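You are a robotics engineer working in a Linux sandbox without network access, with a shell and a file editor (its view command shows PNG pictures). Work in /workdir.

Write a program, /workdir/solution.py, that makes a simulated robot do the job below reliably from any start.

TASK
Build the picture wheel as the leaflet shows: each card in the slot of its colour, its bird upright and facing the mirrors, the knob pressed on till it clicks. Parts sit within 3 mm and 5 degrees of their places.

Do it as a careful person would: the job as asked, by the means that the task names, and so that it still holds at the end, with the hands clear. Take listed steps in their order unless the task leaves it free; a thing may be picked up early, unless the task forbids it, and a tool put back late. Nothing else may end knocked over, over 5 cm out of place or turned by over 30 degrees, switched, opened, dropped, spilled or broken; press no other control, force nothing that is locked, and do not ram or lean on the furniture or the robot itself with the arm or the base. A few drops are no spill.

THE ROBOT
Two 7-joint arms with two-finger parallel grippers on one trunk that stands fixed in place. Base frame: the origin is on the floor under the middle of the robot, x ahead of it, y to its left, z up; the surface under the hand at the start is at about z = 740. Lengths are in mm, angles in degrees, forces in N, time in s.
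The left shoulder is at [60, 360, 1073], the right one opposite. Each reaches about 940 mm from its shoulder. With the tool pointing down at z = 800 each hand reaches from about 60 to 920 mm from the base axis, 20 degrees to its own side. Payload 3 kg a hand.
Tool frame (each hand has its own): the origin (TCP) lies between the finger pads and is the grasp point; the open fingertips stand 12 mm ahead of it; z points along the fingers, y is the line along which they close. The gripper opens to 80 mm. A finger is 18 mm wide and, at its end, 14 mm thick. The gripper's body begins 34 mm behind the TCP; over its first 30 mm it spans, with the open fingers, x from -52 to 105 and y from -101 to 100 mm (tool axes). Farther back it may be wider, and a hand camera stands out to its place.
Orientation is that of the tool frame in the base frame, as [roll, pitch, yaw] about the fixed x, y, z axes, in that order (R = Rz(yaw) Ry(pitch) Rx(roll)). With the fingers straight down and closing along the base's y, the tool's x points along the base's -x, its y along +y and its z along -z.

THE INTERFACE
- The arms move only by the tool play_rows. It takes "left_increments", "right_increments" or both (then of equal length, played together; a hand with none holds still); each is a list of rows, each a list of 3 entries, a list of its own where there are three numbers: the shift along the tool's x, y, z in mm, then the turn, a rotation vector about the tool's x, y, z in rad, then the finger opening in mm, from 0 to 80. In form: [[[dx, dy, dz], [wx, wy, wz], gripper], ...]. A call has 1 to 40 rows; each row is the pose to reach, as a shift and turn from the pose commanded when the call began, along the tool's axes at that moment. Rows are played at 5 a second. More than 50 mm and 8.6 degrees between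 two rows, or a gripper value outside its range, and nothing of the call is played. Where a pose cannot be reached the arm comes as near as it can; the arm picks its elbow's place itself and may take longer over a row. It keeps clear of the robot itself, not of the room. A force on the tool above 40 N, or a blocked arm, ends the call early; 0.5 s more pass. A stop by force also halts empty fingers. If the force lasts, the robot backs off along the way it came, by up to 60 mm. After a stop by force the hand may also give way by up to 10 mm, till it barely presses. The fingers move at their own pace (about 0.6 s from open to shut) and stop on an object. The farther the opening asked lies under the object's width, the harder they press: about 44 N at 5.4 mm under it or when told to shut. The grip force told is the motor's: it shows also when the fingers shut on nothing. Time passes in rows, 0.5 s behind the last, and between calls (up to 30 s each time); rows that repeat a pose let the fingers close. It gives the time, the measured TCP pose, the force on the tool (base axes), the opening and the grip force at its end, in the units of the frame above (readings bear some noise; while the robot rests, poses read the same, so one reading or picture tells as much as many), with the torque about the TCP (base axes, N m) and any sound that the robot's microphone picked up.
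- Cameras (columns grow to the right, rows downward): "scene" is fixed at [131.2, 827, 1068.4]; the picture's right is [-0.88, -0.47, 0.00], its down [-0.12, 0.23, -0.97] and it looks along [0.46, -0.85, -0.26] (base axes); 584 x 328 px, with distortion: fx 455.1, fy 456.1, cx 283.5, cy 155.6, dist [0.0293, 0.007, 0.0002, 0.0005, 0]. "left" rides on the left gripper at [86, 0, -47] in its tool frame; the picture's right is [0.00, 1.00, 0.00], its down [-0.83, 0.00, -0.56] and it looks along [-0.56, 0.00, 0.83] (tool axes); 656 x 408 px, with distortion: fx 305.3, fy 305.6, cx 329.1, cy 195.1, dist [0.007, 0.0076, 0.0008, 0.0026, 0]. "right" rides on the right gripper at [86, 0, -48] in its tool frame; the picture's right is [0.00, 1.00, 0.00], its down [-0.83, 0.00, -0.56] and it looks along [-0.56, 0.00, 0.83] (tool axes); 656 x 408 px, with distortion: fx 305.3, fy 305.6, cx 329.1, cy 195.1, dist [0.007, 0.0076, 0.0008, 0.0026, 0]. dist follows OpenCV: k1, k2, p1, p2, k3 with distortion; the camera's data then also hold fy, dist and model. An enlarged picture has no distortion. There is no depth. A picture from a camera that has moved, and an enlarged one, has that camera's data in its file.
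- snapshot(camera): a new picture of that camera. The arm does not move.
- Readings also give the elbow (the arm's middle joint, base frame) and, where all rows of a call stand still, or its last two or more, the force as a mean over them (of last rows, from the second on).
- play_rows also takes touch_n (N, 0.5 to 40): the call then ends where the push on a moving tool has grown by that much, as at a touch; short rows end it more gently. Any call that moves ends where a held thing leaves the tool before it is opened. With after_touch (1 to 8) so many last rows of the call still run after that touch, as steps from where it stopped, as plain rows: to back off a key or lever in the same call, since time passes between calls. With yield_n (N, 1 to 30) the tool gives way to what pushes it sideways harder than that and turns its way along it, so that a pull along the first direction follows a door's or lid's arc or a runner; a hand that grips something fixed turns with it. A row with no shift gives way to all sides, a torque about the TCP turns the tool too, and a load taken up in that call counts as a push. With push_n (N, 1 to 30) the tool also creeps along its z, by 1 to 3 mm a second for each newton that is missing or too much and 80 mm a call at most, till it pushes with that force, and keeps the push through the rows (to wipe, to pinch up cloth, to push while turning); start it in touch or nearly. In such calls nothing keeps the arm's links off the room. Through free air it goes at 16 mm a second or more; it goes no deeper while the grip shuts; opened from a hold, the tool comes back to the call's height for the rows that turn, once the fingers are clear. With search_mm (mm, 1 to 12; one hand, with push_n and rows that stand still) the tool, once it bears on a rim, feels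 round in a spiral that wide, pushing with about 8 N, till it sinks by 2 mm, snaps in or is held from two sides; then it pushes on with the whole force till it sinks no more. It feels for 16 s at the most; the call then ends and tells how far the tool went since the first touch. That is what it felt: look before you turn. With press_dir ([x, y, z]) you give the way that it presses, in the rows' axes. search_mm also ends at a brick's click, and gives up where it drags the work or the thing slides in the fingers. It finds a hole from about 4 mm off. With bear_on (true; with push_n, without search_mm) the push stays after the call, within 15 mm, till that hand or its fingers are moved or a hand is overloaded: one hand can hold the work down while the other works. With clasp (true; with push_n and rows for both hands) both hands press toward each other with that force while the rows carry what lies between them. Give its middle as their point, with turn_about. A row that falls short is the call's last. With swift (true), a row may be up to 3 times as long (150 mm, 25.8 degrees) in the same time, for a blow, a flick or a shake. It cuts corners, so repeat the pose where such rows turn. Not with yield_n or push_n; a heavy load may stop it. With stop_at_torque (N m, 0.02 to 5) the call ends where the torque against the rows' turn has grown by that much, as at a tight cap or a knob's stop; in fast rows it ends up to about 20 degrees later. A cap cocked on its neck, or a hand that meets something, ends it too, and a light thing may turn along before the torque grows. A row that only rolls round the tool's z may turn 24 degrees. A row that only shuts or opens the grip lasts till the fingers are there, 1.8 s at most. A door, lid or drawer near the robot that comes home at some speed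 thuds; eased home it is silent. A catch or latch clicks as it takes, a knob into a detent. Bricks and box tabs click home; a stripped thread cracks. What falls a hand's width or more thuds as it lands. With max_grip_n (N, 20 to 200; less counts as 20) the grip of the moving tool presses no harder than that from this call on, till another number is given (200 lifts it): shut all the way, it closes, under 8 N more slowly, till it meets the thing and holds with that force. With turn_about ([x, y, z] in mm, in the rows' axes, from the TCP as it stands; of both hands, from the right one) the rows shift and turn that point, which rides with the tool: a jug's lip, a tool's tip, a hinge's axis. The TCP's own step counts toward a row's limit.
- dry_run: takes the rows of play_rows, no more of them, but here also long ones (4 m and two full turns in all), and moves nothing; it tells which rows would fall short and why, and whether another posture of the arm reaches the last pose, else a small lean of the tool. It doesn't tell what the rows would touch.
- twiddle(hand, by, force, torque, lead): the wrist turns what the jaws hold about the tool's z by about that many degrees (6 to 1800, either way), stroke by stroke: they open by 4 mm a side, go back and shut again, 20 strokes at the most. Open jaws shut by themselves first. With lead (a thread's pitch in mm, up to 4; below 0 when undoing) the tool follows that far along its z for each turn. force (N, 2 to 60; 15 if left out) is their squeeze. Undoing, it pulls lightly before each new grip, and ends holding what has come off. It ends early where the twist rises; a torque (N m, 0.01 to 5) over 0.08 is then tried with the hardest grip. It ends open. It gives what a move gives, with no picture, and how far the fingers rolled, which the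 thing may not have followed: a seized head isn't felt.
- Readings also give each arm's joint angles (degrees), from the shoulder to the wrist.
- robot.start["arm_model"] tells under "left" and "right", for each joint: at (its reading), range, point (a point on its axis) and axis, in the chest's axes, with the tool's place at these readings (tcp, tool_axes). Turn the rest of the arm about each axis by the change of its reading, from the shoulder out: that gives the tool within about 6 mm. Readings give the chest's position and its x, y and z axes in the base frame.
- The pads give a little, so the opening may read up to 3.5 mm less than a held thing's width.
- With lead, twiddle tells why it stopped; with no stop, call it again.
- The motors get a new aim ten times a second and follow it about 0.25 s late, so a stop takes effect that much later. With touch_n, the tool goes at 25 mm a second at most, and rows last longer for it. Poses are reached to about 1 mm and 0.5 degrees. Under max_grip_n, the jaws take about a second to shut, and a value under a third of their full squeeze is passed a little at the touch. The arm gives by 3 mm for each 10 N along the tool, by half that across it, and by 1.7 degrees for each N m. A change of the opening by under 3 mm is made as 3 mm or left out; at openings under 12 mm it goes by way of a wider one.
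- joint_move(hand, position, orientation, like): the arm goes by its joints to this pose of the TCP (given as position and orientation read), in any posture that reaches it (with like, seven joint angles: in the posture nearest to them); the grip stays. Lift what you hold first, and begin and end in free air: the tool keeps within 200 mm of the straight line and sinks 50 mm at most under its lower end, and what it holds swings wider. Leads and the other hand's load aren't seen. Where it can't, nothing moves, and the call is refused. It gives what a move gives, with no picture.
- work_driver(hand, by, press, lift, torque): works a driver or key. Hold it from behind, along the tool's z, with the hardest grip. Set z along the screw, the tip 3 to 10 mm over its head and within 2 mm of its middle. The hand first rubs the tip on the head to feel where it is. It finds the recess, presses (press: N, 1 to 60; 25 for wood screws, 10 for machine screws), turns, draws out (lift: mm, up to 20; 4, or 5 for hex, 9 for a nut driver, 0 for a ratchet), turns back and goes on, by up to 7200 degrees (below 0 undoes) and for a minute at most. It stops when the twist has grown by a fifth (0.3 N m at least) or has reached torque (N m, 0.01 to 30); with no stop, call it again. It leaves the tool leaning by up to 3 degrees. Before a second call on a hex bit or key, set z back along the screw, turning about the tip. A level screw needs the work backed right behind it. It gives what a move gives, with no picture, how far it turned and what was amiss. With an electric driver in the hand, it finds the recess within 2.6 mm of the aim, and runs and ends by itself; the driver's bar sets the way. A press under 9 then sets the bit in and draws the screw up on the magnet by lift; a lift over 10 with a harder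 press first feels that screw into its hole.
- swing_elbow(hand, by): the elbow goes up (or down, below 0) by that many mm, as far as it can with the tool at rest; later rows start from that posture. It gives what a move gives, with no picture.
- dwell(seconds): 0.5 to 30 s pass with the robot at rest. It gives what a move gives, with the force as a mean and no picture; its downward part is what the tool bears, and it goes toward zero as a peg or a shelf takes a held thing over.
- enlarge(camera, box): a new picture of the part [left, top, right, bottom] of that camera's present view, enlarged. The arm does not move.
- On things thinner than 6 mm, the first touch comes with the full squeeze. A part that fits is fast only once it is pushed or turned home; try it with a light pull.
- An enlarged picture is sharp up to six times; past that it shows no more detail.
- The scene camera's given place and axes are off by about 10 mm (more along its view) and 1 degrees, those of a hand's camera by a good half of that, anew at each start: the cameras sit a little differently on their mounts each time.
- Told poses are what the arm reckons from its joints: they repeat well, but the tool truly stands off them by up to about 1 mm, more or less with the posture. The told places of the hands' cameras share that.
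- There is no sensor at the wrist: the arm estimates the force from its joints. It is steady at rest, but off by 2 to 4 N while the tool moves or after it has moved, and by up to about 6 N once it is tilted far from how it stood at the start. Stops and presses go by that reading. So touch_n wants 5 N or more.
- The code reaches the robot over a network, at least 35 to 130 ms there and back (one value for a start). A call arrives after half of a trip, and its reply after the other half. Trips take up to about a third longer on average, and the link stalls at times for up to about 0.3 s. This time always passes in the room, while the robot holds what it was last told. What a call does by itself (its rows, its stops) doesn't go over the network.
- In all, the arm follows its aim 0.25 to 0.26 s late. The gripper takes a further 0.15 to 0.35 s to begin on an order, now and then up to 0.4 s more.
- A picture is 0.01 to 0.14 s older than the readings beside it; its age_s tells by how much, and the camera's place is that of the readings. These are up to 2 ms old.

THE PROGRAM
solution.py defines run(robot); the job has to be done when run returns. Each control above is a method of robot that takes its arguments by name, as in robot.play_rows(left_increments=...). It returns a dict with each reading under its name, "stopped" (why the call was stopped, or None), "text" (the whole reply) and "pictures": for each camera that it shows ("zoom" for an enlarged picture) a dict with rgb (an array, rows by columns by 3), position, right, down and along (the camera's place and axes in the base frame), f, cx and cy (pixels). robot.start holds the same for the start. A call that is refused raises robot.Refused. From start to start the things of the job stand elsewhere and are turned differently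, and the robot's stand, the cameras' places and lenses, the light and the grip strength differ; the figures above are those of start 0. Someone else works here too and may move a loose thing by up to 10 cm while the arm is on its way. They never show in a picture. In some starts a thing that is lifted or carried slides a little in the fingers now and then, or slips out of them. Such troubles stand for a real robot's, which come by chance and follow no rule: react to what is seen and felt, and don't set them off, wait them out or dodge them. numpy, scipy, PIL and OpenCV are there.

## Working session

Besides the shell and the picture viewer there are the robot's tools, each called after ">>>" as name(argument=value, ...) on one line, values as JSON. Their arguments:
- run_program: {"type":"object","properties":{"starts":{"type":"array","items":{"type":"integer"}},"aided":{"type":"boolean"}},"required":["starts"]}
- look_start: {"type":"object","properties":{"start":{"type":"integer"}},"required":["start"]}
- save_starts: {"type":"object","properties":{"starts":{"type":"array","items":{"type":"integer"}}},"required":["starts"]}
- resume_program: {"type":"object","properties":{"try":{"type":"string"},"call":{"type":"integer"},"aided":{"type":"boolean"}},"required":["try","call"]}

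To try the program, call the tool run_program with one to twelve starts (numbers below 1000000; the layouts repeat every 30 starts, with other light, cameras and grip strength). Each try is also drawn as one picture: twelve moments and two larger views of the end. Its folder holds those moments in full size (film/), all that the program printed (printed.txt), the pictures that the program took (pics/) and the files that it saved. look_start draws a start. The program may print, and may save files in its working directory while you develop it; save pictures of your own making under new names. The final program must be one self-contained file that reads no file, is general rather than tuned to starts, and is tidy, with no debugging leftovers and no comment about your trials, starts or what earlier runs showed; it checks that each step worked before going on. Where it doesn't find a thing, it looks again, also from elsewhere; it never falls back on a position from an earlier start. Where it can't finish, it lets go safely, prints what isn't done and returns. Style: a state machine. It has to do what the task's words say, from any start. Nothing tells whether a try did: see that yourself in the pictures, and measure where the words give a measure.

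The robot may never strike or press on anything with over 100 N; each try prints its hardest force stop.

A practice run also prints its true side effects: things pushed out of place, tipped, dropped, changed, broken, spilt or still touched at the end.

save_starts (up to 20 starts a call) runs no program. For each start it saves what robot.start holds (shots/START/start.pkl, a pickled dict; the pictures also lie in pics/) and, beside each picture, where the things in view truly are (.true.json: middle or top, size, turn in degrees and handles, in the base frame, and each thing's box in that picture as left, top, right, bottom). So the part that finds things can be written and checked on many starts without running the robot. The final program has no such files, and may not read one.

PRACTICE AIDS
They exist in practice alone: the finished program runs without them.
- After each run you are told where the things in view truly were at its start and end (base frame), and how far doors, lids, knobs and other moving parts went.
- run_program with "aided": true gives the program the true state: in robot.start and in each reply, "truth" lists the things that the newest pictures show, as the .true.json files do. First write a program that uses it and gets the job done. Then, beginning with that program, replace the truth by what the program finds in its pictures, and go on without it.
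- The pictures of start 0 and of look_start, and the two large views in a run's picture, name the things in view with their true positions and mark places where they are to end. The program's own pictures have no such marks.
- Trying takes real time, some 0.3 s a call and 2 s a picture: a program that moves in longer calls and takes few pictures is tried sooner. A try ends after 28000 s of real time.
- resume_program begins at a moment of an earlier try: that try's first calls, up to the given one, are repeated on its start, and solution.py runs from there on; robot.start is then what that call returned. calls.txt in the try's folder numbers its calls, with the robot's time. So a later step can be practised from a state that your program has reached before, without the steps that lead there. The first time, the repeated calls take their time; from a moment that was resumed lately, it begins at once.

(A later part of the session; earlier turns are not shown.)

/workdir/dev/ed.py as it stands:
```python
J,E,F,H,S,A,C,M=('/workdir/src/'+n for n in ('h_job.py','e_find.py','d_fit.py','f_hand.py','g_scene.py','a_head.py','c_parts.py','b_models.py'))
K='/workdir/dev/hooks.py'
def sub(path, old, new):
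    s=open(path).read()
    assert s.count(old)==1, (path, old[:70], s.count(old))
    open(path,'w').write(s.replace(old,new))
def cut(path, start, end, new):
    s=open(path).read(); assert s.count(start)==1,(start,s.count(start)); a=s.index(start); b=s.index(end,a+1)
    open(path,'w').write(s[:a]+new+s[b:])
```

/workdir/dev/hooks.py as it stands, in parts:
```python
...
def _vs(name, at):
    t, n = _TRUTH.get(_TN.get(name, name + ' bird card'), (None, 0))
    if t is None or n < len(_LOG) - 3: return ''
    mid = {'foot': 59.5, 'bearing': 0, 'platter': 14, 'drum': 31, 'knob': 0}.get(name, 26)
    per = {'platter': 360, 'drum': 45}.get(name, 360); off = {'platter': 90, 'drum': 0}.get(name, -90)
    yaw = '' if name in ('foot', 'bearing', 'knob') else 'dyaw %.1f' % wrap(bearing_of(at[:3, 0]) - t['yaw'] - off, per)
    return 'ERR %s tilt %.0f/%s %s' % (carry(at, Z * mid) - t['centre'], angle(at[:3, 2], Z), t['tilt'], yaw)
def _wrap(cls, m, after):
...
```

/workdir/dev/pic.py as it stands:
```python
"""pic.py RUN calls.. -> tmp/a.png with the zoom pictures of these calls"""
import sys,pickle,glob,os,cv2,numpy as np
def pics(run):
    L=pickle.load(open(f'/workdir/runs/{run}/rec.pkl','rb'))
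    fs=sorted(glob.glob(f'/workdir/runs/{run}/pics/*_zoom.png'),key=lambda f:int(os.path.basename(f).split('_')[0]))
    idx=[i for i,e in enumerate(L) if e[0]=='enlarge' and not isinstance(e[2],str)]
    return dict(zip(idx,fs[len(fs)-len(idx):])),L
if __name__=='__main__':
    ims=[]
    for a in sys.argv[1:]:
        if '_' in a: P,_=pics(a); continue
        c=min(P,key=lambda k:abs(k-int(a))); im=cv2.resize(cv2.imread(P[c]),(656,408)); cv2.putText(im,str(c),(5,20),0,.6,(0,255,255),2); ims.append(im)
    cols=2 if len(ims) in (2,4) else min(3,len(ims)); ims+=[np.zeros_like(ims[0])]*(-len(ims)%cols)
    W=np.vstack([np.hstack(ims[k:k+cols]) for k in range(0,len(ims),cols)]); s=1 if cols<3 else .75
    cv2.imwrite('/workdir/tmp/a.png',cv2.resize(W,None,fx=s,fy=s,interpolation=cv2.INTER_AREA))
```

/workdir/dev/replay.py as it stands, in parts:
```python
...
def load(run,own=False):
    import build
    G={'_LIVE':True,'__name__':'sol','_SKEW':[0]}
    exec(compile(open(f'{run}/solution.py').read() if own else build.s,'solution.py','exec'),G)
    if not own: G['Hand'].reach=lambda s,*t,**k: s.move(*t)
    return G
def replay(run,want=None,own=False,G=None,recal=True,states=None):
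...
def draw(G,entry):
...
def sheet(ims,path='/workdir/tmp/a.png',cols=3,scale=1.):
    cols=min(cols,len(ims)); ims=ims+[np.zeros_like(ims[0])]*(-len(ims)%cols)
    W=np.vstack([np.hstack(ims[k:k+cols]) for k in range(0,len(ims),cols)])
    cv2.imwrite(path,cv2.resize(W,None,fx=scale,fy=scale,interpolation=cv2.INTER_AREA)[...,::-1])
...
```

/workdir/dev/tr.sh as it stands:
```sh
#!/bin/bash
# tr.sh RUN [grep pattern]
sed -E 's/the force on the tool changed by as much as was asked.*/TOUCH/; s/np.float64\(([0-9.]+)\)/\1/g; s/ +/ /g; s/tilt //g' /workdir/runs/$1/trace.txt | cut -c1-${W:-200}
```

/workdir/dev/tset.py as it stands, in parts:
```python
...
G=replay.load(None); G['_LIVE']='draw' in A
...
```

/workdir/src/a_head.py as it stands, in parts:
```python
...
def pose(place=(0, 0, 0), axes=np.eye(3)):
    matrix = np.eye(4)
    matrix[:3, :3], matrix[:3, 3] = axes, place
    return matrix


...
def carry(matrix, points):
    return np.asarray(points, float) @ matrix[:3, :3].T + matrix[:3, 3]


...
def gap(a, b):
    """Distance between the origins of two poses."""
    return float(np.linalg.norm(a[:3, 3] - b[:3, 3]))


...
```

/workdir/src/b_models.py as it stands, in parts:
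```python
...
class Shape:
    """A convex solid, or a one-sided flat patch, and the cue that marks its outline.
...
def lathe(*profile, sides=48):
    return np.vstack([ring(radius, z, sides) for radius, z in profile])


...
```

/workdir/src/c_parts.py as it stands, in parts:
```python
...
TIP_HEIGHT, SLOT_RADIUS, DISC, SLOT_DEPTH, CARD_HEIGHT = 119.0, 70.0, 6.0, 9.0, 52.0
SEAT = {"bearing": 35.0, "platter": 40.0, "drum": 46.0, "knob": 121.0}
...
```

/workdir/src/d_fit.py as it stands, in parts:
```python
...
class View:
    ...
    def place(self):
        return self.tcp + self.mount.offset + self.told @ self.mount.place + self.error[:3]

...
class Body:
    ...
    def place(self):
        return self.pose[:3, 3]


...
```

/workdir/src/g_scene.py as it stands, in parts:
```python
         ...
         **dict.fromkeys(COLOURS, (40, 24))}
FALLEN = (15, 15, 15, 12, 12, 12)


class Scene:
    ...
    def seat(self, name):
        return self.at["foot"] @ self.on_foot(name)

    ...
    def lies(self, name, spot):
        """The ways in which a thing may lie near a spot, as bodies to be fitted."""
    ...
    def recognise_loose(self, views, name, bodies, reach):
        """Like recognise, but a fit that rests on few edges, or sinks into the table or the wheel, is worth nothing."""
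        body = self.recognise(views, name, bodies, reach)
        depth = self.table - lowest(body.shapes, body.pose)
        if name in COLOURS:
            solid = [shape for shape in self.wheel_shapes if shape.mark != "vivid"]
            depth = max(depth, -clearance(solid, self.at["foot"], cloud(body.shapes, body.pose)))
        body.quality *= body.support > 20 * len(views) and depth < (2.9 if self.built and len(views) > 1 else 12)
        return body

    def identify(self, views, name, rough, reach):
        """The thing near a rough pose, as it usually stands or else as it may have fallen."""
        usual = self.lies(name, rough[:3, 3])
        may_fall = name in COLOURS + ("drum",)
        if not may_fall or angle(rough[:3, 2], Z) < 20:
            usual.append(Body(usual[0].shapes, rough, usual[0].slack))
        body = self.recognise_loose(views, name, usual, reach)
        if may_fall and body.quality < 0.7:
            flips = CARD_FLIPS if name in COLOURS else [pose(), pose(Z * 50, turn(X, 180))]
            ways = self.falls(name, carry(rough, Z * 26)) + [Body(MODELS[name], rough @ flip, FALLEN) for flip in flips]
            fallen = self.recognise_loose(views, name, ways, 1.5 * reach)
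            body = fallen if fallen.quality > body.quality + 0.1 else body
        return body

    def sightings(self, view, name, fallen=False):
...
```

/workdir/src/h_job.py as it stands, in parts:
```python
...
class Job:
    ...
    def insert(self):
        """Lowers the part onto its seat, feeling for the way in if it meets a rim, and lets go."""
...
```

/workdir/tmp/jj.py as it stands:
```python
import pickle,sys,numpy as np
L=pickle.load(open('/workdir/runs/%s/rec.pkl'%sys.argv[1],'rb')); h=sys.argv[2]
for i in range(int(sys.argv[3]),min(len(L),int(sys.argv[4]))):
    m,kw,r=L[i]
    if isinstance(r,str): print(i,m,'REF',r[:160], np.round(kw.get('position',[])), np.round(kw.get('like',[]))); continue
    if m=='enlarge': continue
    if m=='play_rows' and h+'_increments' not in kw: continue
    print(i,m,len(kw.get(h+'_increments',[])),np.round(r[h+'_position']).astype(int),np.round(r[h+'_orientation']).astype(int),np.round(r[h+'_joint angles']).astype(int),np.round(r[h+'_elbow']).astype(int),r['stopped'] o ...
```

>>> resume_program(try="035_start166", call=425, aided=true)

```text
start 166: the program ran to its end; ended at 847 s after 51 calls; force stops 0; side effects: none; picture: runs/039_start166/film.png
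truly, at the start (base frame, mm): walnut wheel foot middle [485.0, 64.0, 799.0], turned 156.0 degrees; brass bearing middle [453.0, 341.0, 753.0], turned 114.0 degrees; slotted platter middle [608.0, 352.0, 762.0], turned -36.0 degrees; mirror drum middle [673.0, -153.0, 779.0], turned -42.0 degrees; red bird card middle [577.0, -195.0, 774.0], turned -100.0 degrees; orange bird card middle [499.0, -236.0, 774.0], turned -100.0 degrees; yellow bird card middle [558.0, -302.0, 774.0], turned -100.0 degrees; green bird card middle [518.0, -130.0, 774.0], turned -100.0 degrees; teal bird card middle [489.0, -290.0, 774.0], turned -100.0 degrees; blue bird card middle [568.0, -249.0, 774.0], turned -100.0 degrees; purple bird card middle [508.0, -183.0, 774.0], turned -100.0 degrees; pink bird card middle [586.0, -142.0, 774.0], turned -100.0 degrees; ball knob middle [455.0, -293.0, 759.0], turned -14.0 degrees; bird card board middle [597.0, -226.0, 748.0], turned -100.0 degrees; platter board middle [573.0, 347.0, 750.0], turned -81.0 degrees
truly, at the end (base frame, mm): walnut wheel foot middle [485.0, 65.0, 799.0], turned 156.0 degrees; slotted platter middle [485.0, 65.0, 794.0], turned -155.0 degrees; mirror drum middle [485.0, 65.0, 817.0], turned 115.0 degrees; red bird card middle [515.0, 1.0, 812.0], turned -155.0 degrees; orange bird card middle [462.0, -2.0, 812.0], turned 160.0 degrees; yellow bird card middle [422.0, 34.0, 812.0], turned 115.0 degrees; green bird card middle [419.0, 88.0, 812.0], turned 70.0 degrees; teal bird card middle [455.0, 127.0, 812.0], turned 25.0 degrees; blue bird card middle [508.0, 131.0, 812.0], turned -20.0 degrees; purple bird card middle [548.0, 95.0, 812.0], turned -65.0 degrees; pink bird card middle [551.0, 41.0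, 812.0], turned -110.0 degrees; ball knob middle [485.0, 65.0, 861.0], turned -3.0 degrees; platter board middle [573.0, 347.0, 750.0], turned -81.0 degrees; bird card board middle [598.0, -227.0, 748.0], turned -100.0 degrees
The picture wheel is built.
calls 52 clock 846.9 cpu 10
```

```bash
cd /workdir && python tmp/jj.py 039_start166 right 1 12; W=150 dev/tr.sh 039_start166 | head -30
```

```text
1 play_rows 7 [482 -85 949] [-179   40  -90] [ -32   37   56  113 -164  -33   93] [ 289 -421 1298] 
2 joint_move REF it found no way there; nothing moved [483. -86. 950.] [ 33.  20.   0. 120.   0.  50. -57.]
3 joint_move 0 [483 -85 950] [-157   40  -85] [ -52   34   68  134 -128   -7   47] [ 243 -471 1320] 
4 joint_move 0 [484 -85 950] [-149   20  -92] [ -12    4   34  140 -106   -3   45] [ 158 -334 1384] 
5 joint_move 0 [484 -86 950] [-160   -2  -97] [ -8  -1  42 143 -32  27 -22] [ 123 -313 1390] 
6 joint_move 0 [483 -86 950] [-180    0  -90] [ 27   2   6 135  -1  42 -57] [ 141 -309 1385] 
7 play_rows 18 [485  64 889] [180  -4 160] [ 45  23  -1 115   7  44  59] [ 203 -218 1330] 
10 play_rows 1 [487  62 879] [180  -4 160] [ 45  25  -1 115   7  42  59] [ 207 -215 1326] 
11 play_rows 1 [487  64 878] [180  -4 160] [ 45  25  -1 115   6  42  59] [ 206 -214 1326] 
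[aim knob] #0 t=0
 #1 right [481.7, -85.2, 948.6] F [0.9, -0.2, -1.6] w 21.8 right hand out of reach, approached as far as the arm can: row 2 (row 2: joint 5, 6 at its 
 REFUSED it found no way there; nothing moved
 elbow right [-8.0, -0.9, 42.1, 143.0, -31.5, 27.3, -22.3] -> [26.9, 2.5, 6.2, 135.2, -0.6, 42.2, -56.6]
 load moved 2.3 hold [-0.5 0. 4.7] lean 4.2 REL [ 0.6 -0.5 -1.1] q [0.94, 0.87]
[insert knob] #9 t=767
 lower left 1.5 F [1.5, -0.9, 4.7]
[press knob] #15 t=775
 #19 right [487.4, 63.5, 886.0] F [0.3, -0.3, 1.7] w 0.0 stopped in row 5 (right hand): TOUCH
 lower left 0.8 F [0.3, -0.3, 1.7]
 pushed [487.8, 63.7, 885.6] [-2.3, -1.4, 14.5] False
 #21 right [487.7, 63.5, 884.6] F [-2.9, -3.0, 20.0] w 0.0 heard: snap
 pushed [487.7, 63.5, 884.6] [-2.9, -3.0, 20.0] True
[check knob] #22 t=788
 at seat knob q 0.89 off [-0.4 0.2 0. ] lean 0.4 yaw 0.0 ERR [ 0.3 -0.7 -0.1] 0/0 
[review knob] #25 t=790
 at seat drum q 0.67 off [-0.6 -0. 0.8] lean 0.7 yaw -0.6 ERR [-0.2 0.6 0.4] 1/0 dyaw 0.4
 at seat red q 0.88 off [ 0.3 -0.4 0. ] lean 0.2 yaw 0.1 ERR [ 0.1 0.3 -0.3] 0/0 dyaw 0.1
 at seat orange q 0.82 off [ 0.5 -0.2 0.2] lean 0.1 yaw -0.1 ERR [-0.3 -0.1 -0.2] 0/0 dyaw -0.1
 at seat yellow q 0.80 off [ 0.5 -0.2 0.2] lean 5.7 yaw -0.1 ERR [ 0. 0.6 -0.4] 6/6 dyaw -0.1
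 at seat green q 0.78 off [ 0.4 -0. 0.2] lean 0.2 yaw -0.0 ERR [ 0.8 0.1 -0.1] 0/0 dyaw -0.0
 at seat teal q 0.86 off [ 0.8 -0.4 0.3] lean 0.2 yaw 0.0 ERR [ 0.5 -0. 0. ] 0/0 dyaw 0.0
 at seat blue q 0.81 off [ 0.5 -0.4 0.3] lean 0.1 yaw 0.1 ERR [ 0.6 -0.2 0.2] 0/0 dyaw 0.1
 at seat purple q 0.90 off [0.3 0.1 0.3] lean 0.1 yaw 0.0 ERR [-0.6 -0.3 0.1] 0/0 dyaw 0.0
 at seat pink q 0.62 off [ 0.4 -0.3 -0.3] lean 0.4 yaw 0.1 ERR [-0.4 -0.1 -0.5] 0/0 dyaw 0.1
 at seat knob q 0.97 off [-0.1 -0.3 0.5] lean 0.1 yaw 0.0 ERR [-0.2 -0.8 0.2] 0/0 
 lower left -0.5 F [0.6, 0.5, 1.1]
 straightened yellow
[review knob] #40 t=821
 at seat drum q 0.66 off [-0.6 -0.1 0.8] lean 0.6 yaw -0.5 ERR [-0.2 -0.5 0.4] 1/0 dyaw -0.2
```

>>> resume_program(try="035_start129", call=83, aided=true)

```text
start 129: the program ran to its end; ended at 853 s after 429 calls; force stops 0; side effects: none; picture: runs/040_start129/film.png
truly, at the start (base frame, mm): walnut wheel foot middle [372.0, 26.0, 799.0], turned 91.0 degrees; brass bearing middle [361.0, 343.0, 753.0], turned -44.0 degrees; slotted platter middle [531.0, 315.0, 762.0], turned -32.0 degrees; mirror drum middle [606.0, -91.0, 777.0], turned -154.0 degrees; red bird card middle [464.0, -187.0, 774.0], turned -90.0 degrees; orange bird card middle [394.0, -241.0, 774.0], turned -90.0 degrees; yellow bird card middle [464.0, -295.0, 774.0], turned -90.0 degrees; green bird card middle [394.0, -133.0, 774.0], turned -90.0 degrees; teal bird card middle [394.0, -295.0, 774.0], turned -90.0 degrees; blue bird card middle [464.0, -241.0, 774.0], turned -90.0 degrees; purple bird card middle [394.0, -187.0, 774.0], turned -90.0 degrees; pink bird card middle [464.0, -133.0, 774.0], turned -90.0 degrees; ball knob middle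 [615.0, -260.0, 759.0], turned -121.0 degrees; bird card board middle [489.0, -214.0, 748.0], turned -90.0 degrees; picture wheel leaflet middle [852.0, -7.0, 873.0], turned -87.0 degrees
truly, at the end (base frame, mm): walnut wheel foot middle [372.0, 26.0, 799.0], turned 91.0 degrees; slotted platter middle [372.0, 26.0, 794.0], turned -155.0 degrees; mirror drum middle [372.0, 26.0, 817.0], turned -22.0 degrees; red bird card middle [401.0, -38.0, 812.0], turned -155.0 degrees; orange bird card middle [348.0, -40.0, 812.0], turned 160.0 degrees; yellow bird card middle [308.0, -4.0, 812.0], turned 115.0 degrees; green bird card middle [306.0, 50.0, 812.0], turned 70.0 degrees; teal bird card middle [343.0, 89.0, 812.0], turned 25.0 degrees; blue bird card middle [396.0, 91.0, 812.0], turned -20.0 degrees; purple bird card middle [436.0, 54.0, 812.0], turned -65.0 degrees; pink bird card middle [437.0, 1.0, 812.0], turned -110.0 degrees; ball knob middle [372.0, 26.0, 861.0], turned 173.0 degrees; platter board middle [497.0, 307.0, 750.0], turned -77.0 degrees; bird card board middle [489.0, -214.0, 748.0], turned -90.0 degrees
bearing: it does not sit right
platter: the platter slipped out of the fingers
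platter: the platter is not on the wheel
drum: the drum is not where it was
drum: the drum slipped out of the fingers
The picture wheel is built.
calls 430 clock 853.0 cpu 43
```

```bash
cd /workdir && W=160 dev/tr.sh 040_start129 | grep -v elbow | head -62
```

```text
[insert bearing] #0 t=0
 #4 left [373.3, 25.6, 861.2] F [-3.6, 1.0, 1.0] w 27.2 stopped in row 7 (left hand): TOUCH
 lower left 0.4 F [-3.0, 0.6, -2.5]
[check bearing] #7 t=170
 at seat bearing q 0.99 off [-0.2 -0.4 6.8] lean 2.5 yaw -1.0 ERR [-0.5 0.2 -0.9] 3/2 
[push_down bearing] #10 t=171
 lower left -0.6 F [-1.8, 0.1, 0.7]
 lower left 3.4 F [-3.1, 1.7, 11.6]
[check bearing] #16 t=189
 at seat bearing q 0.92 off [ 0.1 -0.4 -0. ] lean 0.2 yaw -5.4 ERR [-0.1 0. -0.7] 0/0 
[locate platter] #20 t=199
 measure platter True [530.6 315. 747.3] ERR [-0.3 -0.1 -0.7] 0/0 dyaw 0.3 q 0.88
[grasp platter] #24 t=205
 grasp at left [530.7 314.9 772.3] yaw -32 lean 0 cost 0
 lower left 0.3 F [-1.9, -0.3, -1.4]
 took left 29.8 [-1.8, -0.3, -1.5] [18.7, 24.6, -10.6, 139.9, 14.9, 17.0, -37.2]
[aim platter] #30 t=217
 #31 left [414.1, 103.4, 896.7] F [-2.1, 0.9, -0.8] w 0.0 heard: thud | stopped in row 11 (left hand): the held thing left the tool; the commanded pose is now t
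 TROUBLE the platter slipped out of the fingers #31 q [0.85]
[recover platter] #31 t=220
[check platter] #33 t=223
 at seat platter q 0.00 off [ 1.2 0.7 -0.4] lean 0.7 yaw -17.6 ERR [ -68.1 -123.3 29.8] 1/1 dyaw -82.5
 TROUBLE the platter is not on the wheel #36 q [0.0]
[recover platter] #36 t=224
[locate platter] #36 t=224
 measure platter True [440.6 150. 748.7] ERR [-0.2 0.1 -0.3] 1/1 dyaw 0.2 q 0.82
[grasp platter] #42 t=238
 grasp at left [440.9 150.3 773.7] yaw -71 lean 1 cost 0
 lower left 0.2 F [-0.4, 1.7, -0.7]
 took left 29.8 [-0.9, 2.5, -0.9] [39.8, 20.9, -8.0, 147.1, 16.3, 12.8, -54.5]
[aim platter] #49 t=250
 load moved 4.1 hold [-0.4 -0.5 29. ] lean 0.5 REL [ 0.6 0.4 -0.7] q [0.77, 0.95]
 load moved 0.4 hold [-0.2 -0.3 29. ] lean 0.5 REL [-0.4 0.8 -0.1] q [0.77, 0.93]
[insert platter] #60 t=262
 lower left 0.5 F [-1.5, -0.1, -1.4]
[check platter] #67 t=274
 at seat platter q 0.78 off [ 0.1 0. -0.1] lean 0.3 yaw -21.6 ERR [-0.6 0.8 -0.8] 0/0 dyaw 0.5
[locate drum] #74 t=288
 measure drum True [605.3 -95.7 745.5] ERR [-0. 0.3 -0.9] 9/10 dyaw 0.3 q 0.83
[grasp drum] #82 t=303
 grasp at right [606.3 -88.2 790.9] yaw 71 lean 9 cost 0
 TROUBLE the drum is not where it was #84 q [0.02]
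[recover drum] #84 t=306
[locate drum] #84 t=306
 measure drum False [605.3 -95.7 745.5] q 0.00
 measure drum True [540. -22.3 739.6] ERR [-0.1 -0.4 -0.4] 0/0 dyaw -0.2 q 0.88
[grasp drum] #98 t=330
 grasp at right [539.9 -22.4 785.6] yaw 92 lean 0 cost 0
 lower left 0.0 F [1.3, -0.5, 2.4]
 took right 67.6 [1.3, -0.2, 3.3] [23.7, 34.1, 10.9, 117.7, -12.3, 29.2, -48.2]
 #105 right [540.2, -22.4, 811.2] F [0.6, -0.3, -0.7] w 25.2 stopped in row 4 (right hand): the held thing left the tool; the commanded pose is now the measured
 TROUBLE the drum slipped out of the fingers #105 q [0.83]
[recover drum] #105 t=341
[locate drum] #107 t=344
 measure drum True [539.5 -23.5 739.9] ERR [-0.6 -0.5 -0.1] 0/0 dyaw -0.4 q 0.92
[grasp drum] #111 t=350
 grasp at right [539.4 -23.5 785.9] yaw 92 lean 0 cost 0
 lower left -0.4 F [-0.7, -1.6, 2.1]
 took right 67.6 [-0.5, -1.6, 1.9] [25.9, 33.9, 8.6, 118.0, -10.4, 28.6, -49.5]
[aim drum] #117 t=360
 load moved 3.1 hold [-0.4 0.3 49.1] lean 0.4 REL [ 0.6 1. -0.6] q [0.2, 0.85]
[insert drum] #123 t=371
```

```bash
cd /workdir && grep -n -B8 -A14 "no way to take" runs/035_start156/trace.txt | cut -c1-190 | head -50; echo; grep -n -B5 -A5 "not where it was" runs/035_start164/trace.txt | cut -c1-150
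```

```text
173-[check purple] #360 t=631
174-  at seat purple q 0.94 off [-0.2  0.2  0.1] lean 0.4 yaw -0.1 ERR [-0.5  0.7 -0.2] tilt 0/0 dyaw -0.5
175-[locate pink] #363 t=633
176-  elbow right [47.1, -17.7, -35.7, 157.6, -16.5, 38.1, 33.6] -> [-15.1, -17.1, 31.3, 157.8, 14.2, 37.8, 11.6]
177-  measure pink False [ 469.2 -273.3  747.4]  q 0.00
178-  elbow right [1.0, 30.6, 32.5, 101.8, -19.9, 53.3, 49.8] -> [30.5, 26.7, -0.9, 102.2, 0.6, 51.4, 37.1]
179-  measure pink True [658.8 -43.6 818.1] ERR [129.9 160.1  19.1] tilt 163/0 dyaw 152.9 q 0.71
180-[grasp pink] #377 t=663
181:  TROUBLE there is no way to take the pink #377 q [0.71]
182-[recover pink] #377 t=663
183-[locate pink] #377 t=663
184-  measure pink True [663.5 -46.1 738.1] ERR [127.5 160.2  -9.9] tilt 1/0 dyaw -27.4 q 0.90
185-[grasp pink] #381 t=671
186-  grasp at right [674.3 -49.7 758.8] yaw 160 lean 48 cost 304
187-  grasp at left [674.3 -49.7 758.8] yaw 160 lean 48 cost 486
188-  #382 right [693.2, -60.2, 932.8] F [0.6, 2.3, 0.2] w 53.4 right hand out of reach, approached as far as the arm can: row 22 (row 22: the arm is stretched; short by 3.0 mm and 5.0 degre
189-  #383 right [691.4, -61.0, 918.5] F [0.7, 0.9, 0.8] w 53.4 right hand out of reach, approached as far as the arm can: row 2 (row 2: the arm is stretched; short by 14.0 mm and 1.0 degree
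190-  TROUBLE the right hand did not get where it should #383 q [0.9]
191-[recover pink] #383 t=679
192-[locate pink] #383 t=679
193-  elbow right [2.9, 37.7, 27.9, 89.1, -19.5, 58.2, -115.6] -> [22.7, 34.4, 3.2, 89.5, -2.1, 56.4, -125.3]
194-  measure pink False [663.5 -46.1 738.1]  q 0.00
195-  measure pink True [ 536.1 -206.1  747.9] ERR [ 0.3 -0.1 -0.1] tilt 1/0 dyaw -0.2 q 0.98

139-  measure foot True [566.2  17.1 740. ] ERR [0.5 0.4 0.5] tilt 0/0  q 0.71
140-[locate blue] #311 t=515
141-  measure blue True [ 711.6 -249.6  754.6] ERR [13.8 -0.9  3.2] tilt 29/0 dyaw 179.7 q 0.73
142-[grasp blue] #319 t=526
143-  grasp at right [ 688.5 -248.4  795.5] yaw 87 lean 29 cost 0
144:  TROUBLE the blue is not where it was #321 q [0.02]
145-[recover blue] #321 t=535
146-[locate blue] #321 t=535
147-  elbow right [43.9, 23.0, -34.8, 113.6, 17.2, 48.3, 7.7] -> [14.7, 19.3, -3.8, 113.8, 1.6, 46.9, 17.9]
148-  measure blue True [ 688.1 -248.3  748.6] ERR [ 1.9 -0.1  0.6] tilt 3/0 dyaw -0.3 q 0.58
149-[grasp blue] #329 t=548
--
161-  at seat blue q 0.81 off [0.3 0.4 0.1] lean 0.8 yaw 0.6 ERR [-0.6  0.9  0.4] tilt 1/0 dyaw 0.3
162-[locate purple] #353 t=588
163-  measure purple True [ 644.7 -193.   754.8] ERR [12.8 -1.4  3.3] tilt 30/0 dyaw 179.8 q 0.75
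164-[grasp purple] #362 t=602
165-  grasp at right [ 621.4 -190.1  795.5] yaw -94 lean 30 cost 13
166:  TROUBLE the purple is not where it was #364 q [0.05]
167-[recover purple] #364 t=611
168-[locate purple] #364 t=611
169-  measure purple True [ 618.2 -190.2  748.6] ERR [-0.5 -0.2  0.6] tilt 1/0 dyaw -0.4 q 0.65
170-[grasp purple] #370 t=622
171-  grasp at right [ 618.9 -190.2  795.6] yaw 87 lean 1 cost 0
```

```bash
cd /workdir && grep -n "GOOD =" src/*.py; cat dev/replay.py | head -60; cp -r src src_new; python dev/pic.py 035_start156 379 380 381 >/dev/null 2>&1; ls runs/035_start156/pics | sed -n 1,3p
```

```text
src/e_find.py:6:GOOD = 0.5
"""replay.py RUN [calls..] [own]: feeds a recorded run's replies to the present code, state by state from the recorded snapshots."""
import sys,pickle,glob,os,copy
import numpy as np, cv2
sys.path.insert(0,'/workdir/dev')
class End(BaseException): pass
def load(run,own=False):
    import build
    G={'_LIVE':True,'__name__':'sol','_SKEW':[0]}
    exec(compile(open(f'{run}/solution.py').read() if own else build.s,'solution.py','exec'),G)
    if not own: G['Hand'].reach=lambda s,*t,**k: s.move(*t)
    return G
def replay(run,want=None,own=False,G=None,recal=True,states=None):
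    L=pickle.load(open(f'{run}/rec.pkl','rb')); G=G or load(run,own); S=pickle.load(open(f'{run}/snaps.pkl','rb'))
    fs=sorted(glob.glob(f'{run}/pics/*_zoom.png'),key=lambda f:int(os.path.basename(f).split('_')[0]))
    fs=fs[len(fs)-sum(1 for e in L if e[0]=='enlarge' and not isinstance(e[2],str)):]
    moved=lambda e: isinstance(e[2],dict) and 'left_position' in e[2] and e[0]!='enlarge'
    class R:
        class Refused(Exception): pass
        start=L[0][2]; n=0; extra=0; hi=0
        def __getattr__(s,m):
            def call(**kw):
                if m=='dry_run' and L[min(s.n+1,len(L)-1)][0]!='dry_run': return {'text':''}
                if m!='enlarge' and (s.n>=s.hi or L[s.n+1][0]!=m or ('left_increments' in kw)!=('left_increments' in L[s.n+1][1])):
                    s.extra+=1
                    if s.extra>8: print('diverged at',s.n); raise End
                    G['_SKEW'][0]+=1
                    return dict([e[2] for e in L[:s.n+1] if moved(e)][-1],stopped=None)
                s.extra=0
                while m=='enlarge' and s.n<s.hi and L[s.n+1][0]!='enlarge':
                    s.n+=1; G['_SKEW'][0]-=1
                    if moved(L[s.n]): G['_JOB'].left.readings[0]=L[s.n][2]
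                s.n+=1
                if s.n>s.hi or m=='enlarge' and kw['camera']!=L[s.n][1]['camera']: print('diverged (camera) at',s.n); raise End
                rep=L[s.n][2]
                if isinstance(rep,str): raise s.Refused(rep)
                rep=dict(rep)
                if m=='enlarge':
                    k=sum(1 for e in L[:s.n] if e[0]=='enlarge' and not isinstance(e[2],str))
                    rep['pictures']={'zoom':dict(rep['pictures']['zoom'],rgb=cv2.imread(fs[k])[...,::-1].copy())}
                return rep
            return call
    mounts=None
    for i,(n,state,snap) in enumerate(S):
        hi=S[i+1][0] if i+1<len(S) else len(L)-1
        if hi==n or not hasattr(G['Job'],state): continue
        if want and not any(n<c<=hi for c in want): continue
        if states and state not in states: continue
        r=R(); r.n,r.hi=n,hi; G['_SKEW'][0]=0; rec=G['_Rec'](r); G['_LOG'][:]=L[:n+1]
        for k,e in enumerate(L[:n+1]):
            for t in (e[2].get('truth') or [] if isinstance(e[2],dict) else []): G['_TRUTH'][t['name']]=(t,k)
        j=G['_JOB']=G['_restore'](rec,copy.deepcopy(snap)); j.left.readings[0]=[e[2] for e in L[:n+1] if moved(e)][-1]
        if mounts:
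            for h in (j.left,j.right): vars(h.mount).update(mounts[h.name])
        try: getattr(j,state)()
        except (End,G['Trouble']): pass
        if state=='survey' and recal and getattr(j,'calibrated',0): mounts={h.name:dict(vars(h.mount)) for h in (j.left,j.right)}
    return G
def draw(G,entry):
    n,views,bodies,q,among,errs=entry; out=[]
    for view,er in zip(views,errs):
000_left.json
000_left.png
000_right.json
```

View /workdir/tmp/a.png

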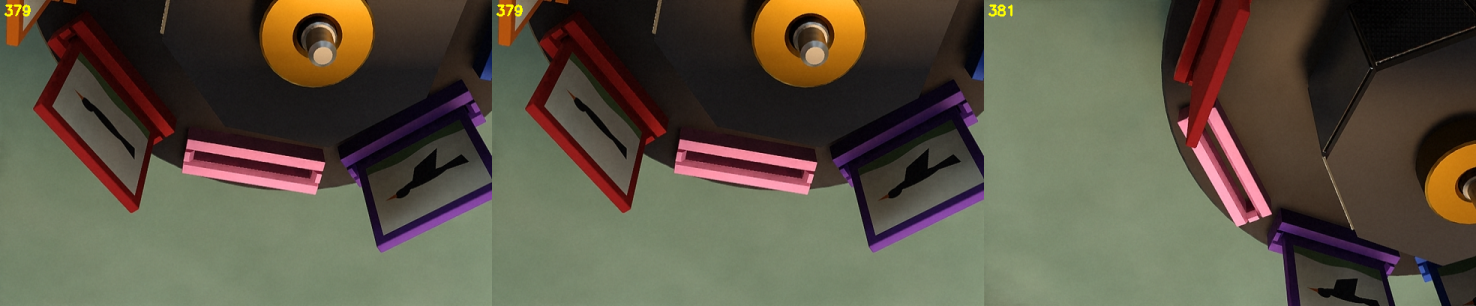

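```bash
cd /workdir && rm -rf src_new; python dev/build.py >/dev/null; python dev/replay.py runs/035_start164 319 2>&1 | tail -8
```

```text
[locate blue] #311 t=0
  measure blue True [ 711.6 -249.6  754.6] ERR [13.8 -0.9  3.2] tilt 29/0 dyaw 179.7 q 0.73
```

View /workdir/tmp/a.png

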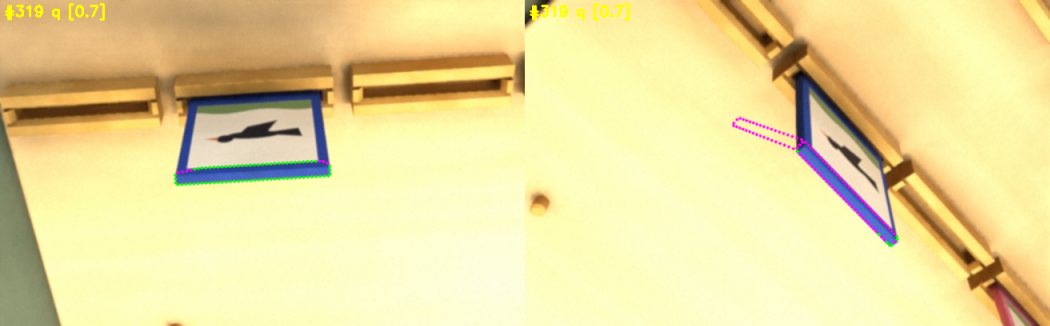

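```bash
cd /workdir && sed -n 60,100p dev/replay.py; cat src/d_fit.py | sed -n 95,255p
```

```text
    for view,er in zip(views,errs):
        view.error=er; im=np.clip(view.rgb,0,255).astype(np.uint8).copy()
        for b in bodies:
            S=G['outline'](view,b,[o for o in bodies if o is not b]+among)
            if not S: continue
            off,w=G['match_edges'](view,S,3); tol=max(1.3,.2*view.scale(b.place))
            for p,o,ww in zip(np.vstack([s[2] for s in S]),off,w):
                cv2.circle(im,(int(p[0]*16),int(p[1]*16)),22,(0,255,0) if abs(o)<tol and ww>.15 else (255,0,255),-1,cv2.LINE_AA,4)
        cv2.putText(im,'#%d q %s'%(n,np.round(q,2)),(5,20),0,.6,(255,255,0),2); out.append(cv2.resize(im,(656,408)))
    return out
def sheet(ims,path='/workdir/tmp/a.png',cols=3,scale=1.):
    cols=min(cols,len(ims)); ims=ims+[np.zeros_like(ims[0])]*(-len(ims)%cols)
    W=np.vstack([np.hstack(ims[k:k+cols]) for k in range(0,len(ims),cols)])
    cv2.imwrite(path,cv2.resize(W,None,fx=scale,fy=scale,interpolation=cv2.INTER_AREA)[...,::-1])
if __name__=='__main__':
    run=sys.argv[1]; calls=[int(a) for a in sys.argv[2:] if a.isdigit()]
    G=replay(run,calls,own='own' in sys.argv)
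    ims=[]
    for c in calls:
        e=[f for f in G['_FITS'] if f[0]==c]
        if e: ims+=draw(G,e[-1])
    if ims: sheet(ims,scale=.8)
            enter = np.where(rate < -1e-9, cut, 0.0).max(axis=1)
            leave = np.where(rate >= -1e-9, cut, np.inf).min(axis=1)
            seen &= ~((enter < leave) & (enter < reach))
    return seen


def outline(view, body, others):
    """Samples of a body's visible outline: for each shape its points, pixels and outward normals."""
    eye, found = view.place, []
    glancing = 79 < angle(body.pose[:3, 0], eye - body.place) < 90
    for shape in body.shapes:
        if shape.mark is None or shape.glancing == (not glancing):
            continue
        points = carry(body.pose, shape.points)
        if ((points - eye) @ view.axes[:, 2]).min() < 15:
            continue
        if shape.facing is not None and angle(body.pose[:3, :3] @ shape.facing, eye - points[0]) > 80:
            continue
        pixels = view.project(points)
        starts = cv2.convexHull(pixels.astype(np.float32), returnPoints=False)[:, 0]
        ends = np.roll(starts, -1)
        sides = pixels[ends] - pixels[starts]
        lengths = np.linalg.norm(sides, axis=1) + 1e-9
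        count = int(np.clip(lengths.sum() / 5, 20, 120))
        cuts = np.maximum(np.round(lengths / lengths.sum() * count), lengths > 2.5).astype(int)
        if cuts.sum() < 16:
            cuts = np.maximum(cuts, 1)
        side = np.repeat(np.arange(len(starts)), cuts)
        share = np.concatenate([(np.arange(n) + 0.5) / n for n in cuts if n])[:, None]
        samples = points[starts[side]] * (1 - share) + points[ends[side]] * share
        normals = sides[side][:, ::-1] * (1, -1) / lengths[side, None]
        spots = view.project(samples)
        normals *= np.sign(np.sum(normals * (spots - pixels.mean(axis=0)), axis=1))[:, None]
        keep = view.shows(spots)
        keep[keep] = unhidden(eye, samples[keep], [body] + others + view.hidden, but=shape)
        if keep.any():
            found.append((shape, samples[keep], spots[keep], normals[keep]))
    return found


def edge_profiles(view, mark, spots, normals, reach):
    """Along each normal, from -reach to reach: how well the colours on both sides fit, and the slope."""
    steps = np.arange(-reach - 5, reach + 6)
    grid = spots[:, None] + normals[:, None] * steps[None, :, None]
    aside = 1.3 * normals[:, None, ::-1] * (1, -1)
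    colours = (view.colours(grid) + view.colours(grid + aside) + view.colours(grid - aside)) / 3
    if mark == "any":
        contrast = 4 * np.linalg.norm(logs(colours[:, 2:-6]) - logs(colours[:, 6:-2]), axis=2)
    else:
        level = cue(mark, colours)
        contrast = level[:, 2:-6] - level[:, 6:-2]
        if mark.endswith(COLOURS):  # glare from a bright ground washes out the colour next to the edge
            contrast = np.maximum(contrast, 0.7 * (level[:, :-8] - level[:, 8:]))
    slope = np.linalg.norm(colours[:, 3:-5] - colours[:, 5:-3], axis=2)
    return np.clip(contrast, 0, 1) * view.shows(grid[:, 4:-4], 1), slope


def best_shift(view, samples, reach):
    """The shift in the picture, up to reach pixels, that lays an outline best on its edges."""
    levels = []
    for shape, _, spots, normals in samples:
        contrast, slope = edge_profiles(view, shape.mark, spots, normals, reach)
        levels.append(contrast * slope / (slope + 6))
    level = np.vstack(levels).astype(np.float32)
    normals = np.vstack([s[3] for s in samples])
    width = 2 * max(1, reach // 16) + 1
    level = cv2.blur(cv2.dilate(level, np.ones((1, width), np.uint8)), (width, 1))
    steps = np.linspace(-reach, reach, min(2 * reach + 1, 41))
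    shifts = np.array([(u, v) for u in steps for v in steps if u * u + v * v <= reach * reach])
    index = np.round(normals @ shifts.T).astype(int) + reach + 1
    score = np.take_along_axis(level, index, axis=1).mean(axis=0)
    return shifts[np.argmax(score - 0.03 * np.sum(shifts ** 2, axis=1) / reach ** 2)]


def match_edges(view, samples, window, shift=(0, 0)):
    """For each sample the distance to the best edge within the window, and that edge's worth."""
    offsets, worths = [], []
    for shape, _, spots, normals in samples:
        lead = normals @ np.asarray(shift, float)
        contrast, slope = edge_profiles(view, shape.mark, spots + normals * lead[:, None], normals, window)
        before, here, after = slope[:, :-2], slope[:, 1:-1], slope[:, 2:]
        worth = contrast[:, 1:-1] * here / (here + 6) * ((here >= before) & (here > after))
        steps = np.arange(-window, window + 1)
        best = np.argmax(worth * np.exp(-0.8 * (steps / window) ** 2), axis=1)
        rows = np.arange(len(best))
        bend = (2 * here - before - after)[rows, best]
        fine = np.clip(0.5 * (after - before)[rows, best] / np.maximum(bend, 1e-3), -0.5, 0.5)
        offsets.append(lead + steps[best] + fine)
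        worths.append(worth[rows, best])
    return np.concatenate(offsets), np.concatenate(worths)


def fit(views, bodies, reach=5.0, among=(), loose=0.15, calibrate=None, rounds=6):
    """Moves the bodies, within their slack, till their outlines lie on the edges in all views.

    reach is how far to search at first (mm), among what else may hide them, loose how far each view's
    place may be off (one number, or one for each view). With calibrate, that mount is adjusted too.
    Each body gets its quality, the share of its outline that lies on an edge, and its support, the
    number of such samples.
    """
    for view in views:
        view.error = np.zeros(6)
    degree = np.radians(1)
    spread = [body.slack * ((1,) * 3 + (degree,) * 3) for body in bodies]
    spread += [np.repeat((each, 0.04 * degree), 3) for each in np.broadcast_to(loose, len(views))]
    spread += [np.repeat((8.0, 1.2 * degree), 3) * (calibrate is not None)]
    moves = 6 * len(spread)
    spread += [[EDGE_DOUBT * view.f for view in views]] * len(bodies)
    spread = np.concatenate(spread) + 1e-7
    total = np.zeros(len(spread))
    for step in range(rounds + 1):
        jacobians, offsets, weights, bounds = [], [], [], []
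        for b, body in enumerate(bodies):
            hits = counted = 0
            for v, view in enumerate(views):
                samples = outline(view, body, [other for other in (*bodies, *among) if other is not body])
                if not samples:
                    continue
                scale = view.scale(body.place)
                window = int(max(3, round(np.clip(0.5 * reach * scale, 4, 14) * 0.6 ** step)))
                shift = best_shift(view, samples, int(np.clip(reach * scale, 4, 90))) if step == 0 else (0, 0)
                offset, worth = match_edges(view, samples, window, shift)
                bias = np.clip(np.median(offset), -1.5 * EDGE_DOUBT * view.f, 1.5 * EDGE_DOUBT * view.f)
                hits += np.sum((worth > 0.15) & (np.abs(offset - bias) < max(1.3, 0.2 * scale)))
                counted += len(offset)
                points, spots, normals = (np.vstack([s[k] for s in samples]) for k in (1, 2, 3))
                depth = (points - view.place) @ view.axes[:, 2]
                outward = np.sum(normals * (spots - view.middle), axis=1)
                pull = np.column_stack([view.f * normals, -outward]) @ view.axes.T / depth[:, None]
                swing = np.cross(points - view.place, pull)
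                jacobian = np.zeros((len(points), len(spread)))
                jacobian[:, 6 * b:6 * b + 3] = pull @ body.pose[:3, :3]
                jacobian[:, 6 * b + 3:6 * b + 6] = np.cross(points - body.place, pull) @ body.pose[:3, :3]
                column = 6 * (len(bodies) + v)
                jacobian[:, column:column + 6] = -np.hstack([pull, swing])
                jacobian[:, moves - 6:moves] = -np.hstack([pull @ view.told, swing @ view.axes])
                jacobian[:, moves + b * len(views) + v] = 1
                jacobians.append(jacobian)
                offsets.append(offset)
                weights.append(np.where(worth > 0.1, worth, 0) * min(1.0, 80 / len(offset)) * 2)
                bounds.append(np.full(len(offset), max(0.7, 0.25 * window, 0.08 * scale)))
            body.quality, body.support = hits / max(counted, 12), int(hits)
        if step == rounds or not jacobians:
            return bodies[0]
        jacobian = np.vstack(jacobians) * spread
        offset, weight, bound = np.concatenate(offsets), np.concatenate(weights), np.concatenate(bounds)
        robust = np.ones(len(offset)) if step == 0 else 1 / (1 + (offset / (3 * bound)) ** 2)
        for _ in range(5):
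            weighted = jacobian.T * (weight * robust)
            change = np.linalg.solve(weighted @ jacobian + np.eye(len(spread)), weighted @ offset - total)
            robust = 1 / (1 + ((offset - jacobian @ change) / (2 * bound)) ** 2) ** 2
        total[:moves] += change[:moves]
        change = (change * spread)[:moves].reshape(-1, 6)
        for body, move in zip(bodies, change):
            body.pose = body.pose @ pose(move[:3], Rotation.from_rotvec(move[3:]).as_matrix())
        for view, move in zip(views, change[len(bodies):]):
            view.error += move
        if calibrate is not None:
            calibrate.place = calibrate.place + change[-1, :3]
            calibrate.axes = calibrate.axes @ Rotation.from_rotvec(change[-1, 3:]).as_matrix()
```

```bash
cd /workdir && cat dev/tset.py | head -50; cat > tmp/sup.py <<'E'
import sys; sys.path.insert(0,'/workdir/dev')
import replay as rp, numpy as np
run=sys.argv[1]; G=rp.load('runs/'+run); Sc=G['Scene']; f=Sc.recognise_loose; ims=[]
def g(s,views,name,bodies,reach):
    b=f(s,views,name,bodies,reach)
    if len(views)>1:
        print('   hyp',len(bodies),'q %.2f'%b.quality,'sup',b.support,b.place.round(1),'tilt %.0f'%G['angle'](b.pose[:3,2],G['Z'])); ims.extend(rp.draw(G,G['_FITS'][-1]))
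    return b
Sc.recognise_loose=g
rp.replay('runs/'+run,[int(a) for a in sys.argv[2:]],G=G); rp.sheet(ims[:8],cols=4,scale=.7)
E
python tmp/sup.py 035_start164 319 362
```

```text
"""tset.py [pattern] [draw] : Scene.identify on the stored card views"""
import sys,glob,pickle,os,numpy as np,time
sys.path.insert(0,'/workdir/dev'); A=sys.argv[1:]; sys.argv=sys.argv[:1]
import replay
from multiprocessing import Pool
G=replay.load(None); G['_LIVE']='draw' in A
def case(f):
    d=pickle.load(open(f,'rb')); V=[]
    for x in d['views']:
        v=G['View'].__new__(G['View']); vars(v).update(x); v.rgb=v.rgb.astype(np.float32); m=G['Mount'].__new__(G['Mount']); vars(m).update(x['mount']); v.mount=m; V.append(v)
    s=G['Scene'](); vars(s).update(d['scene']); s.set_built(s.built)
    return d,V,s
def one(f):
    d,V,s=case(f); t0=time.process_time()
    b=s.identify(V,d['name'],d['rough'],12); t=d['truth']
    return os.path.basename(f)[:-4],G['carry'](b.pose,G['Z']*26)-t['centre'],G['angle'](b.pose[:3,2],G['Z']),t['tilt'],b.quality,time.process_time()-t0
if __name__=='__main__':
    fs=sorted(glob.glob('/workdir/tmp/set/*%s*.pkl'%(A[0] if A else '')))
    if 'draw' in A:
        ims=[]
        for f in fs: print(one(f)); print([(np.round(e[3][0],2),round(G['angle'](e[2][0].pose[:3,2],G['Z']),1)) for e in G['_FITS']][:12]); ims+=replay.draw(G,G['_FITS'][-1]); G['_FITS'].clear()
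        replay.sheet(ims,cols=2); sys.exit()
    R=Pool(2).map(one,fs,4)
    print(len(R),'q',np.percentile([r[4] for r in R],[0,1,5,10,25,50]).round(2),'lean err',np.bincount([int(abs(r[2]-r[3])) for r in R]),'cpu %.2f'%np.mean([r[5] for r in R]),'rms',np.sqrt(np.mean([r[1]**2 for r in R],0)).round(2))
    for r in R:
        if abs(r[2]-r[3])>2 or r[4]<.75: print(r[0],r[1].round(1),'%.1f/%d q %.2f'%r[2:5])
[locate blue] #311 t=0
   hyp 2 q 0.00 sup 28 [ 713.7 -247.5  748. ] tilt 0
   hyp 67 q 0.73 sup 142 [ 711.6 -249.6  754.6] tilt 29
  measure blue True [ 711.6 -249.6  754.6] ERR [13.8 -0.9  3.2] tilt 29/0 dyaw 179.7 q 0.73
[locate purple] #353 t=0
   hyp 2 q 0.00 sup 24 [ 638.2 -174.3  748.2] tilt 0
   hyp 67 q 0.75 sup 141 [ 644.7 -193.   754.8] tilt 30
  measure purple True [ 644.7 -193.   754.8] ERR [12.8 -1.4  3.3] tilt 30/0 dyaw 179.8 q 0.75
```

View /workdir/tmp/a.png

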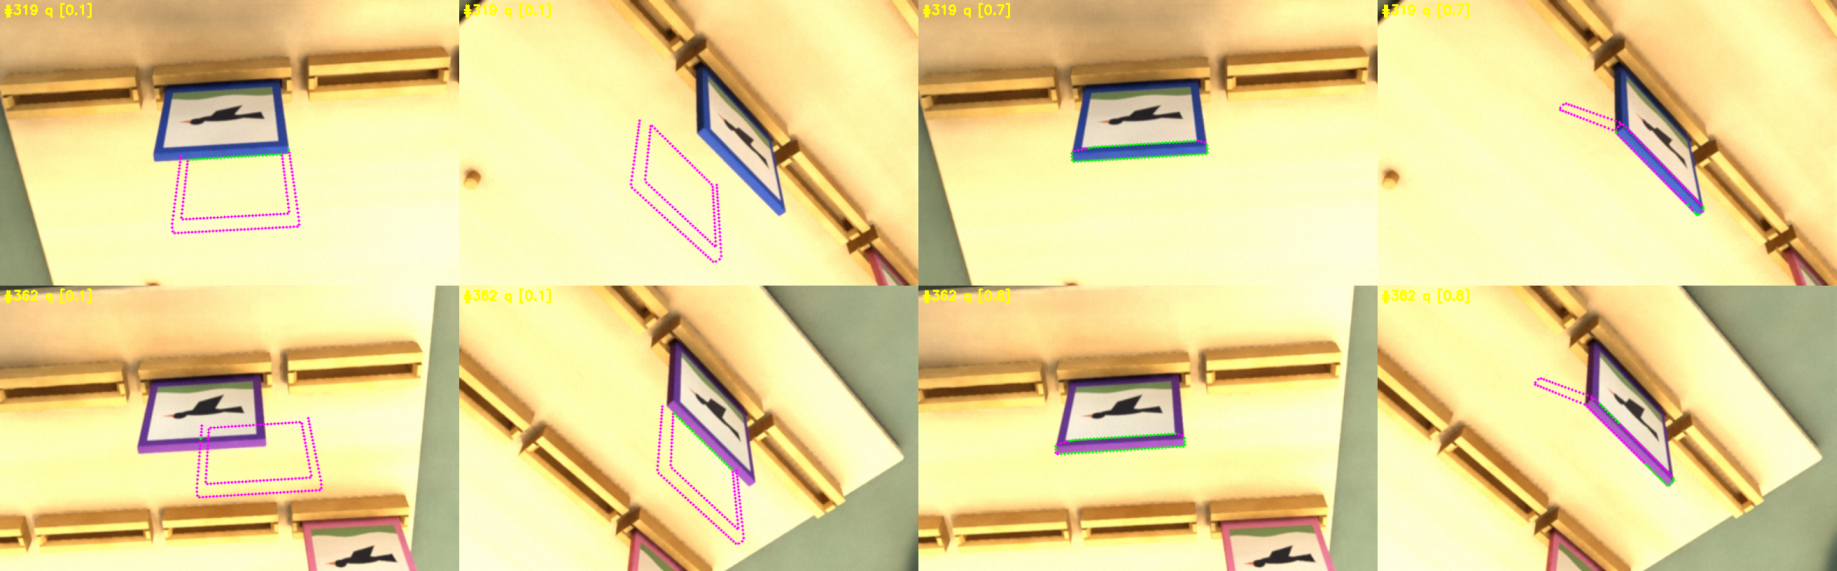

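```bash
cd /workdir && cat > tmp/e22.py <<'E'
import sys; sys.path.insert(0,'/workdir/dev')
from ed import *
sub(S,'''            fallen = self.recognise_loose(views, name, ways, 1.5 * reach)
''','''            fallen = self.recognise_loose(views, name, ways, 1.5 * reach)
            usual = [each for height in (0, 26, 52) for each in self.lies(name, carry(fallen.pose, Z * height))]
            body = max(body, self.recognise_loose(views, name, usual, reach), key=lambda each: each.quality)
''')
sub(S,'''            solid = [shape for shape in self.wheel_shapes if shape.mark != "vivid"]
''','''            in_slot = gap(body.pose, self.seat(name)) < 12
            solid = [shape for shape in self.wheel_shapes if not (in_slot and shape.mark == "vivid")]
            solid += [UNDER_PLATTER] * ("platter" in self.built)
''')
sub(S,'''FALLEN = (15, 15, 15, 12, 12, 12)
''','''FALLEN = (15, 15, 15, 12, 12, 12)
UNDER_PLATTER = Shape(lathe((85, SEAT["platter"] - 12), (85, SEAT["platter"] + DISC)))
''')
E
python tmp/e22.py; python tmp/sup.py 035_start164 319 362; NOFITS=1 python dev/replay.py runs/035_start156 377 381 | cut -c1-150 | head; python dev/tset.py | head -12
```

```text
[locate blue] #311 t=0
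   hyp 2 q 0.00 sup 28 [ 713.7 -247.5  748. ] tilt 0
   hyp 67 q 0.73 sup 142 [ 711.6 -249.6  754.6] tilt 29
   hyp 6 q 0.88 sup 294 [ 686.1 -247.8  747.5] tilt 1
  measure blue True [ 686.1 -247.8  747.5] ERR [ 1.4  0.1 -0.5] tilt 1/0 dyaw -0.3 q 0.88
[locate purple] #353 t=0
   hyp 2 q 0.00 sup 24 [ 638.2 -174.3  748.2] tilt 0
   hyp 67 q 0.75 sup 141 [ 644.7 -193.   754.8] tilt 30
   hyp 6 q 0.92 sup 295 [ 619.  -189.8  747.5] tilt 1
  measure purple True [ 619.  -189.8  747.5] ERR [ 0.3  0.2 -0.5] tilt 1/0 dyaw -0.3 q 0.92
[locate pink] #363 t=0
  elbow right [47.1, -17.7, -35.7, 157.6, -16.5, 38.1, 33.6] -> [-15.1, -17.1, 31.3, 157.8, 14.2, 37.8, 11.6]
  measure pink False [ 469.2 -273.3  747.4]  q 0.00
  elbow right [1.0, 30.6, 32.5, 101.8, -19.9, 53.3, 49.8] -> [30.5, 26.7, -0.9, 102.2, 0.6, 51.4, 37.1]
  measure pink False [664.8 -42.  747.5]  q 0.00
diverged (camera) at 378
[locate pink] #377 t=0
  measure pink False [658.8 -43.6 818.1]  q 0.00
diverged (camera) at 382
232 q [0.  0.8 0.9 0.9 0.9 1. ] lean err [227   5] cpu 0.09 rms [0.6 0.6 0.7]
025_start10_purple_311 [-0.8 -1.1 -0.4] 0.0/0 q 0.00
025_start13_purple_293 [ 0.2  0.5 -0.2] 3.0/4 q 0.74
025_start16_pink_314 [0.  0.8 0.2] 0.4/0 q 0.73
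```

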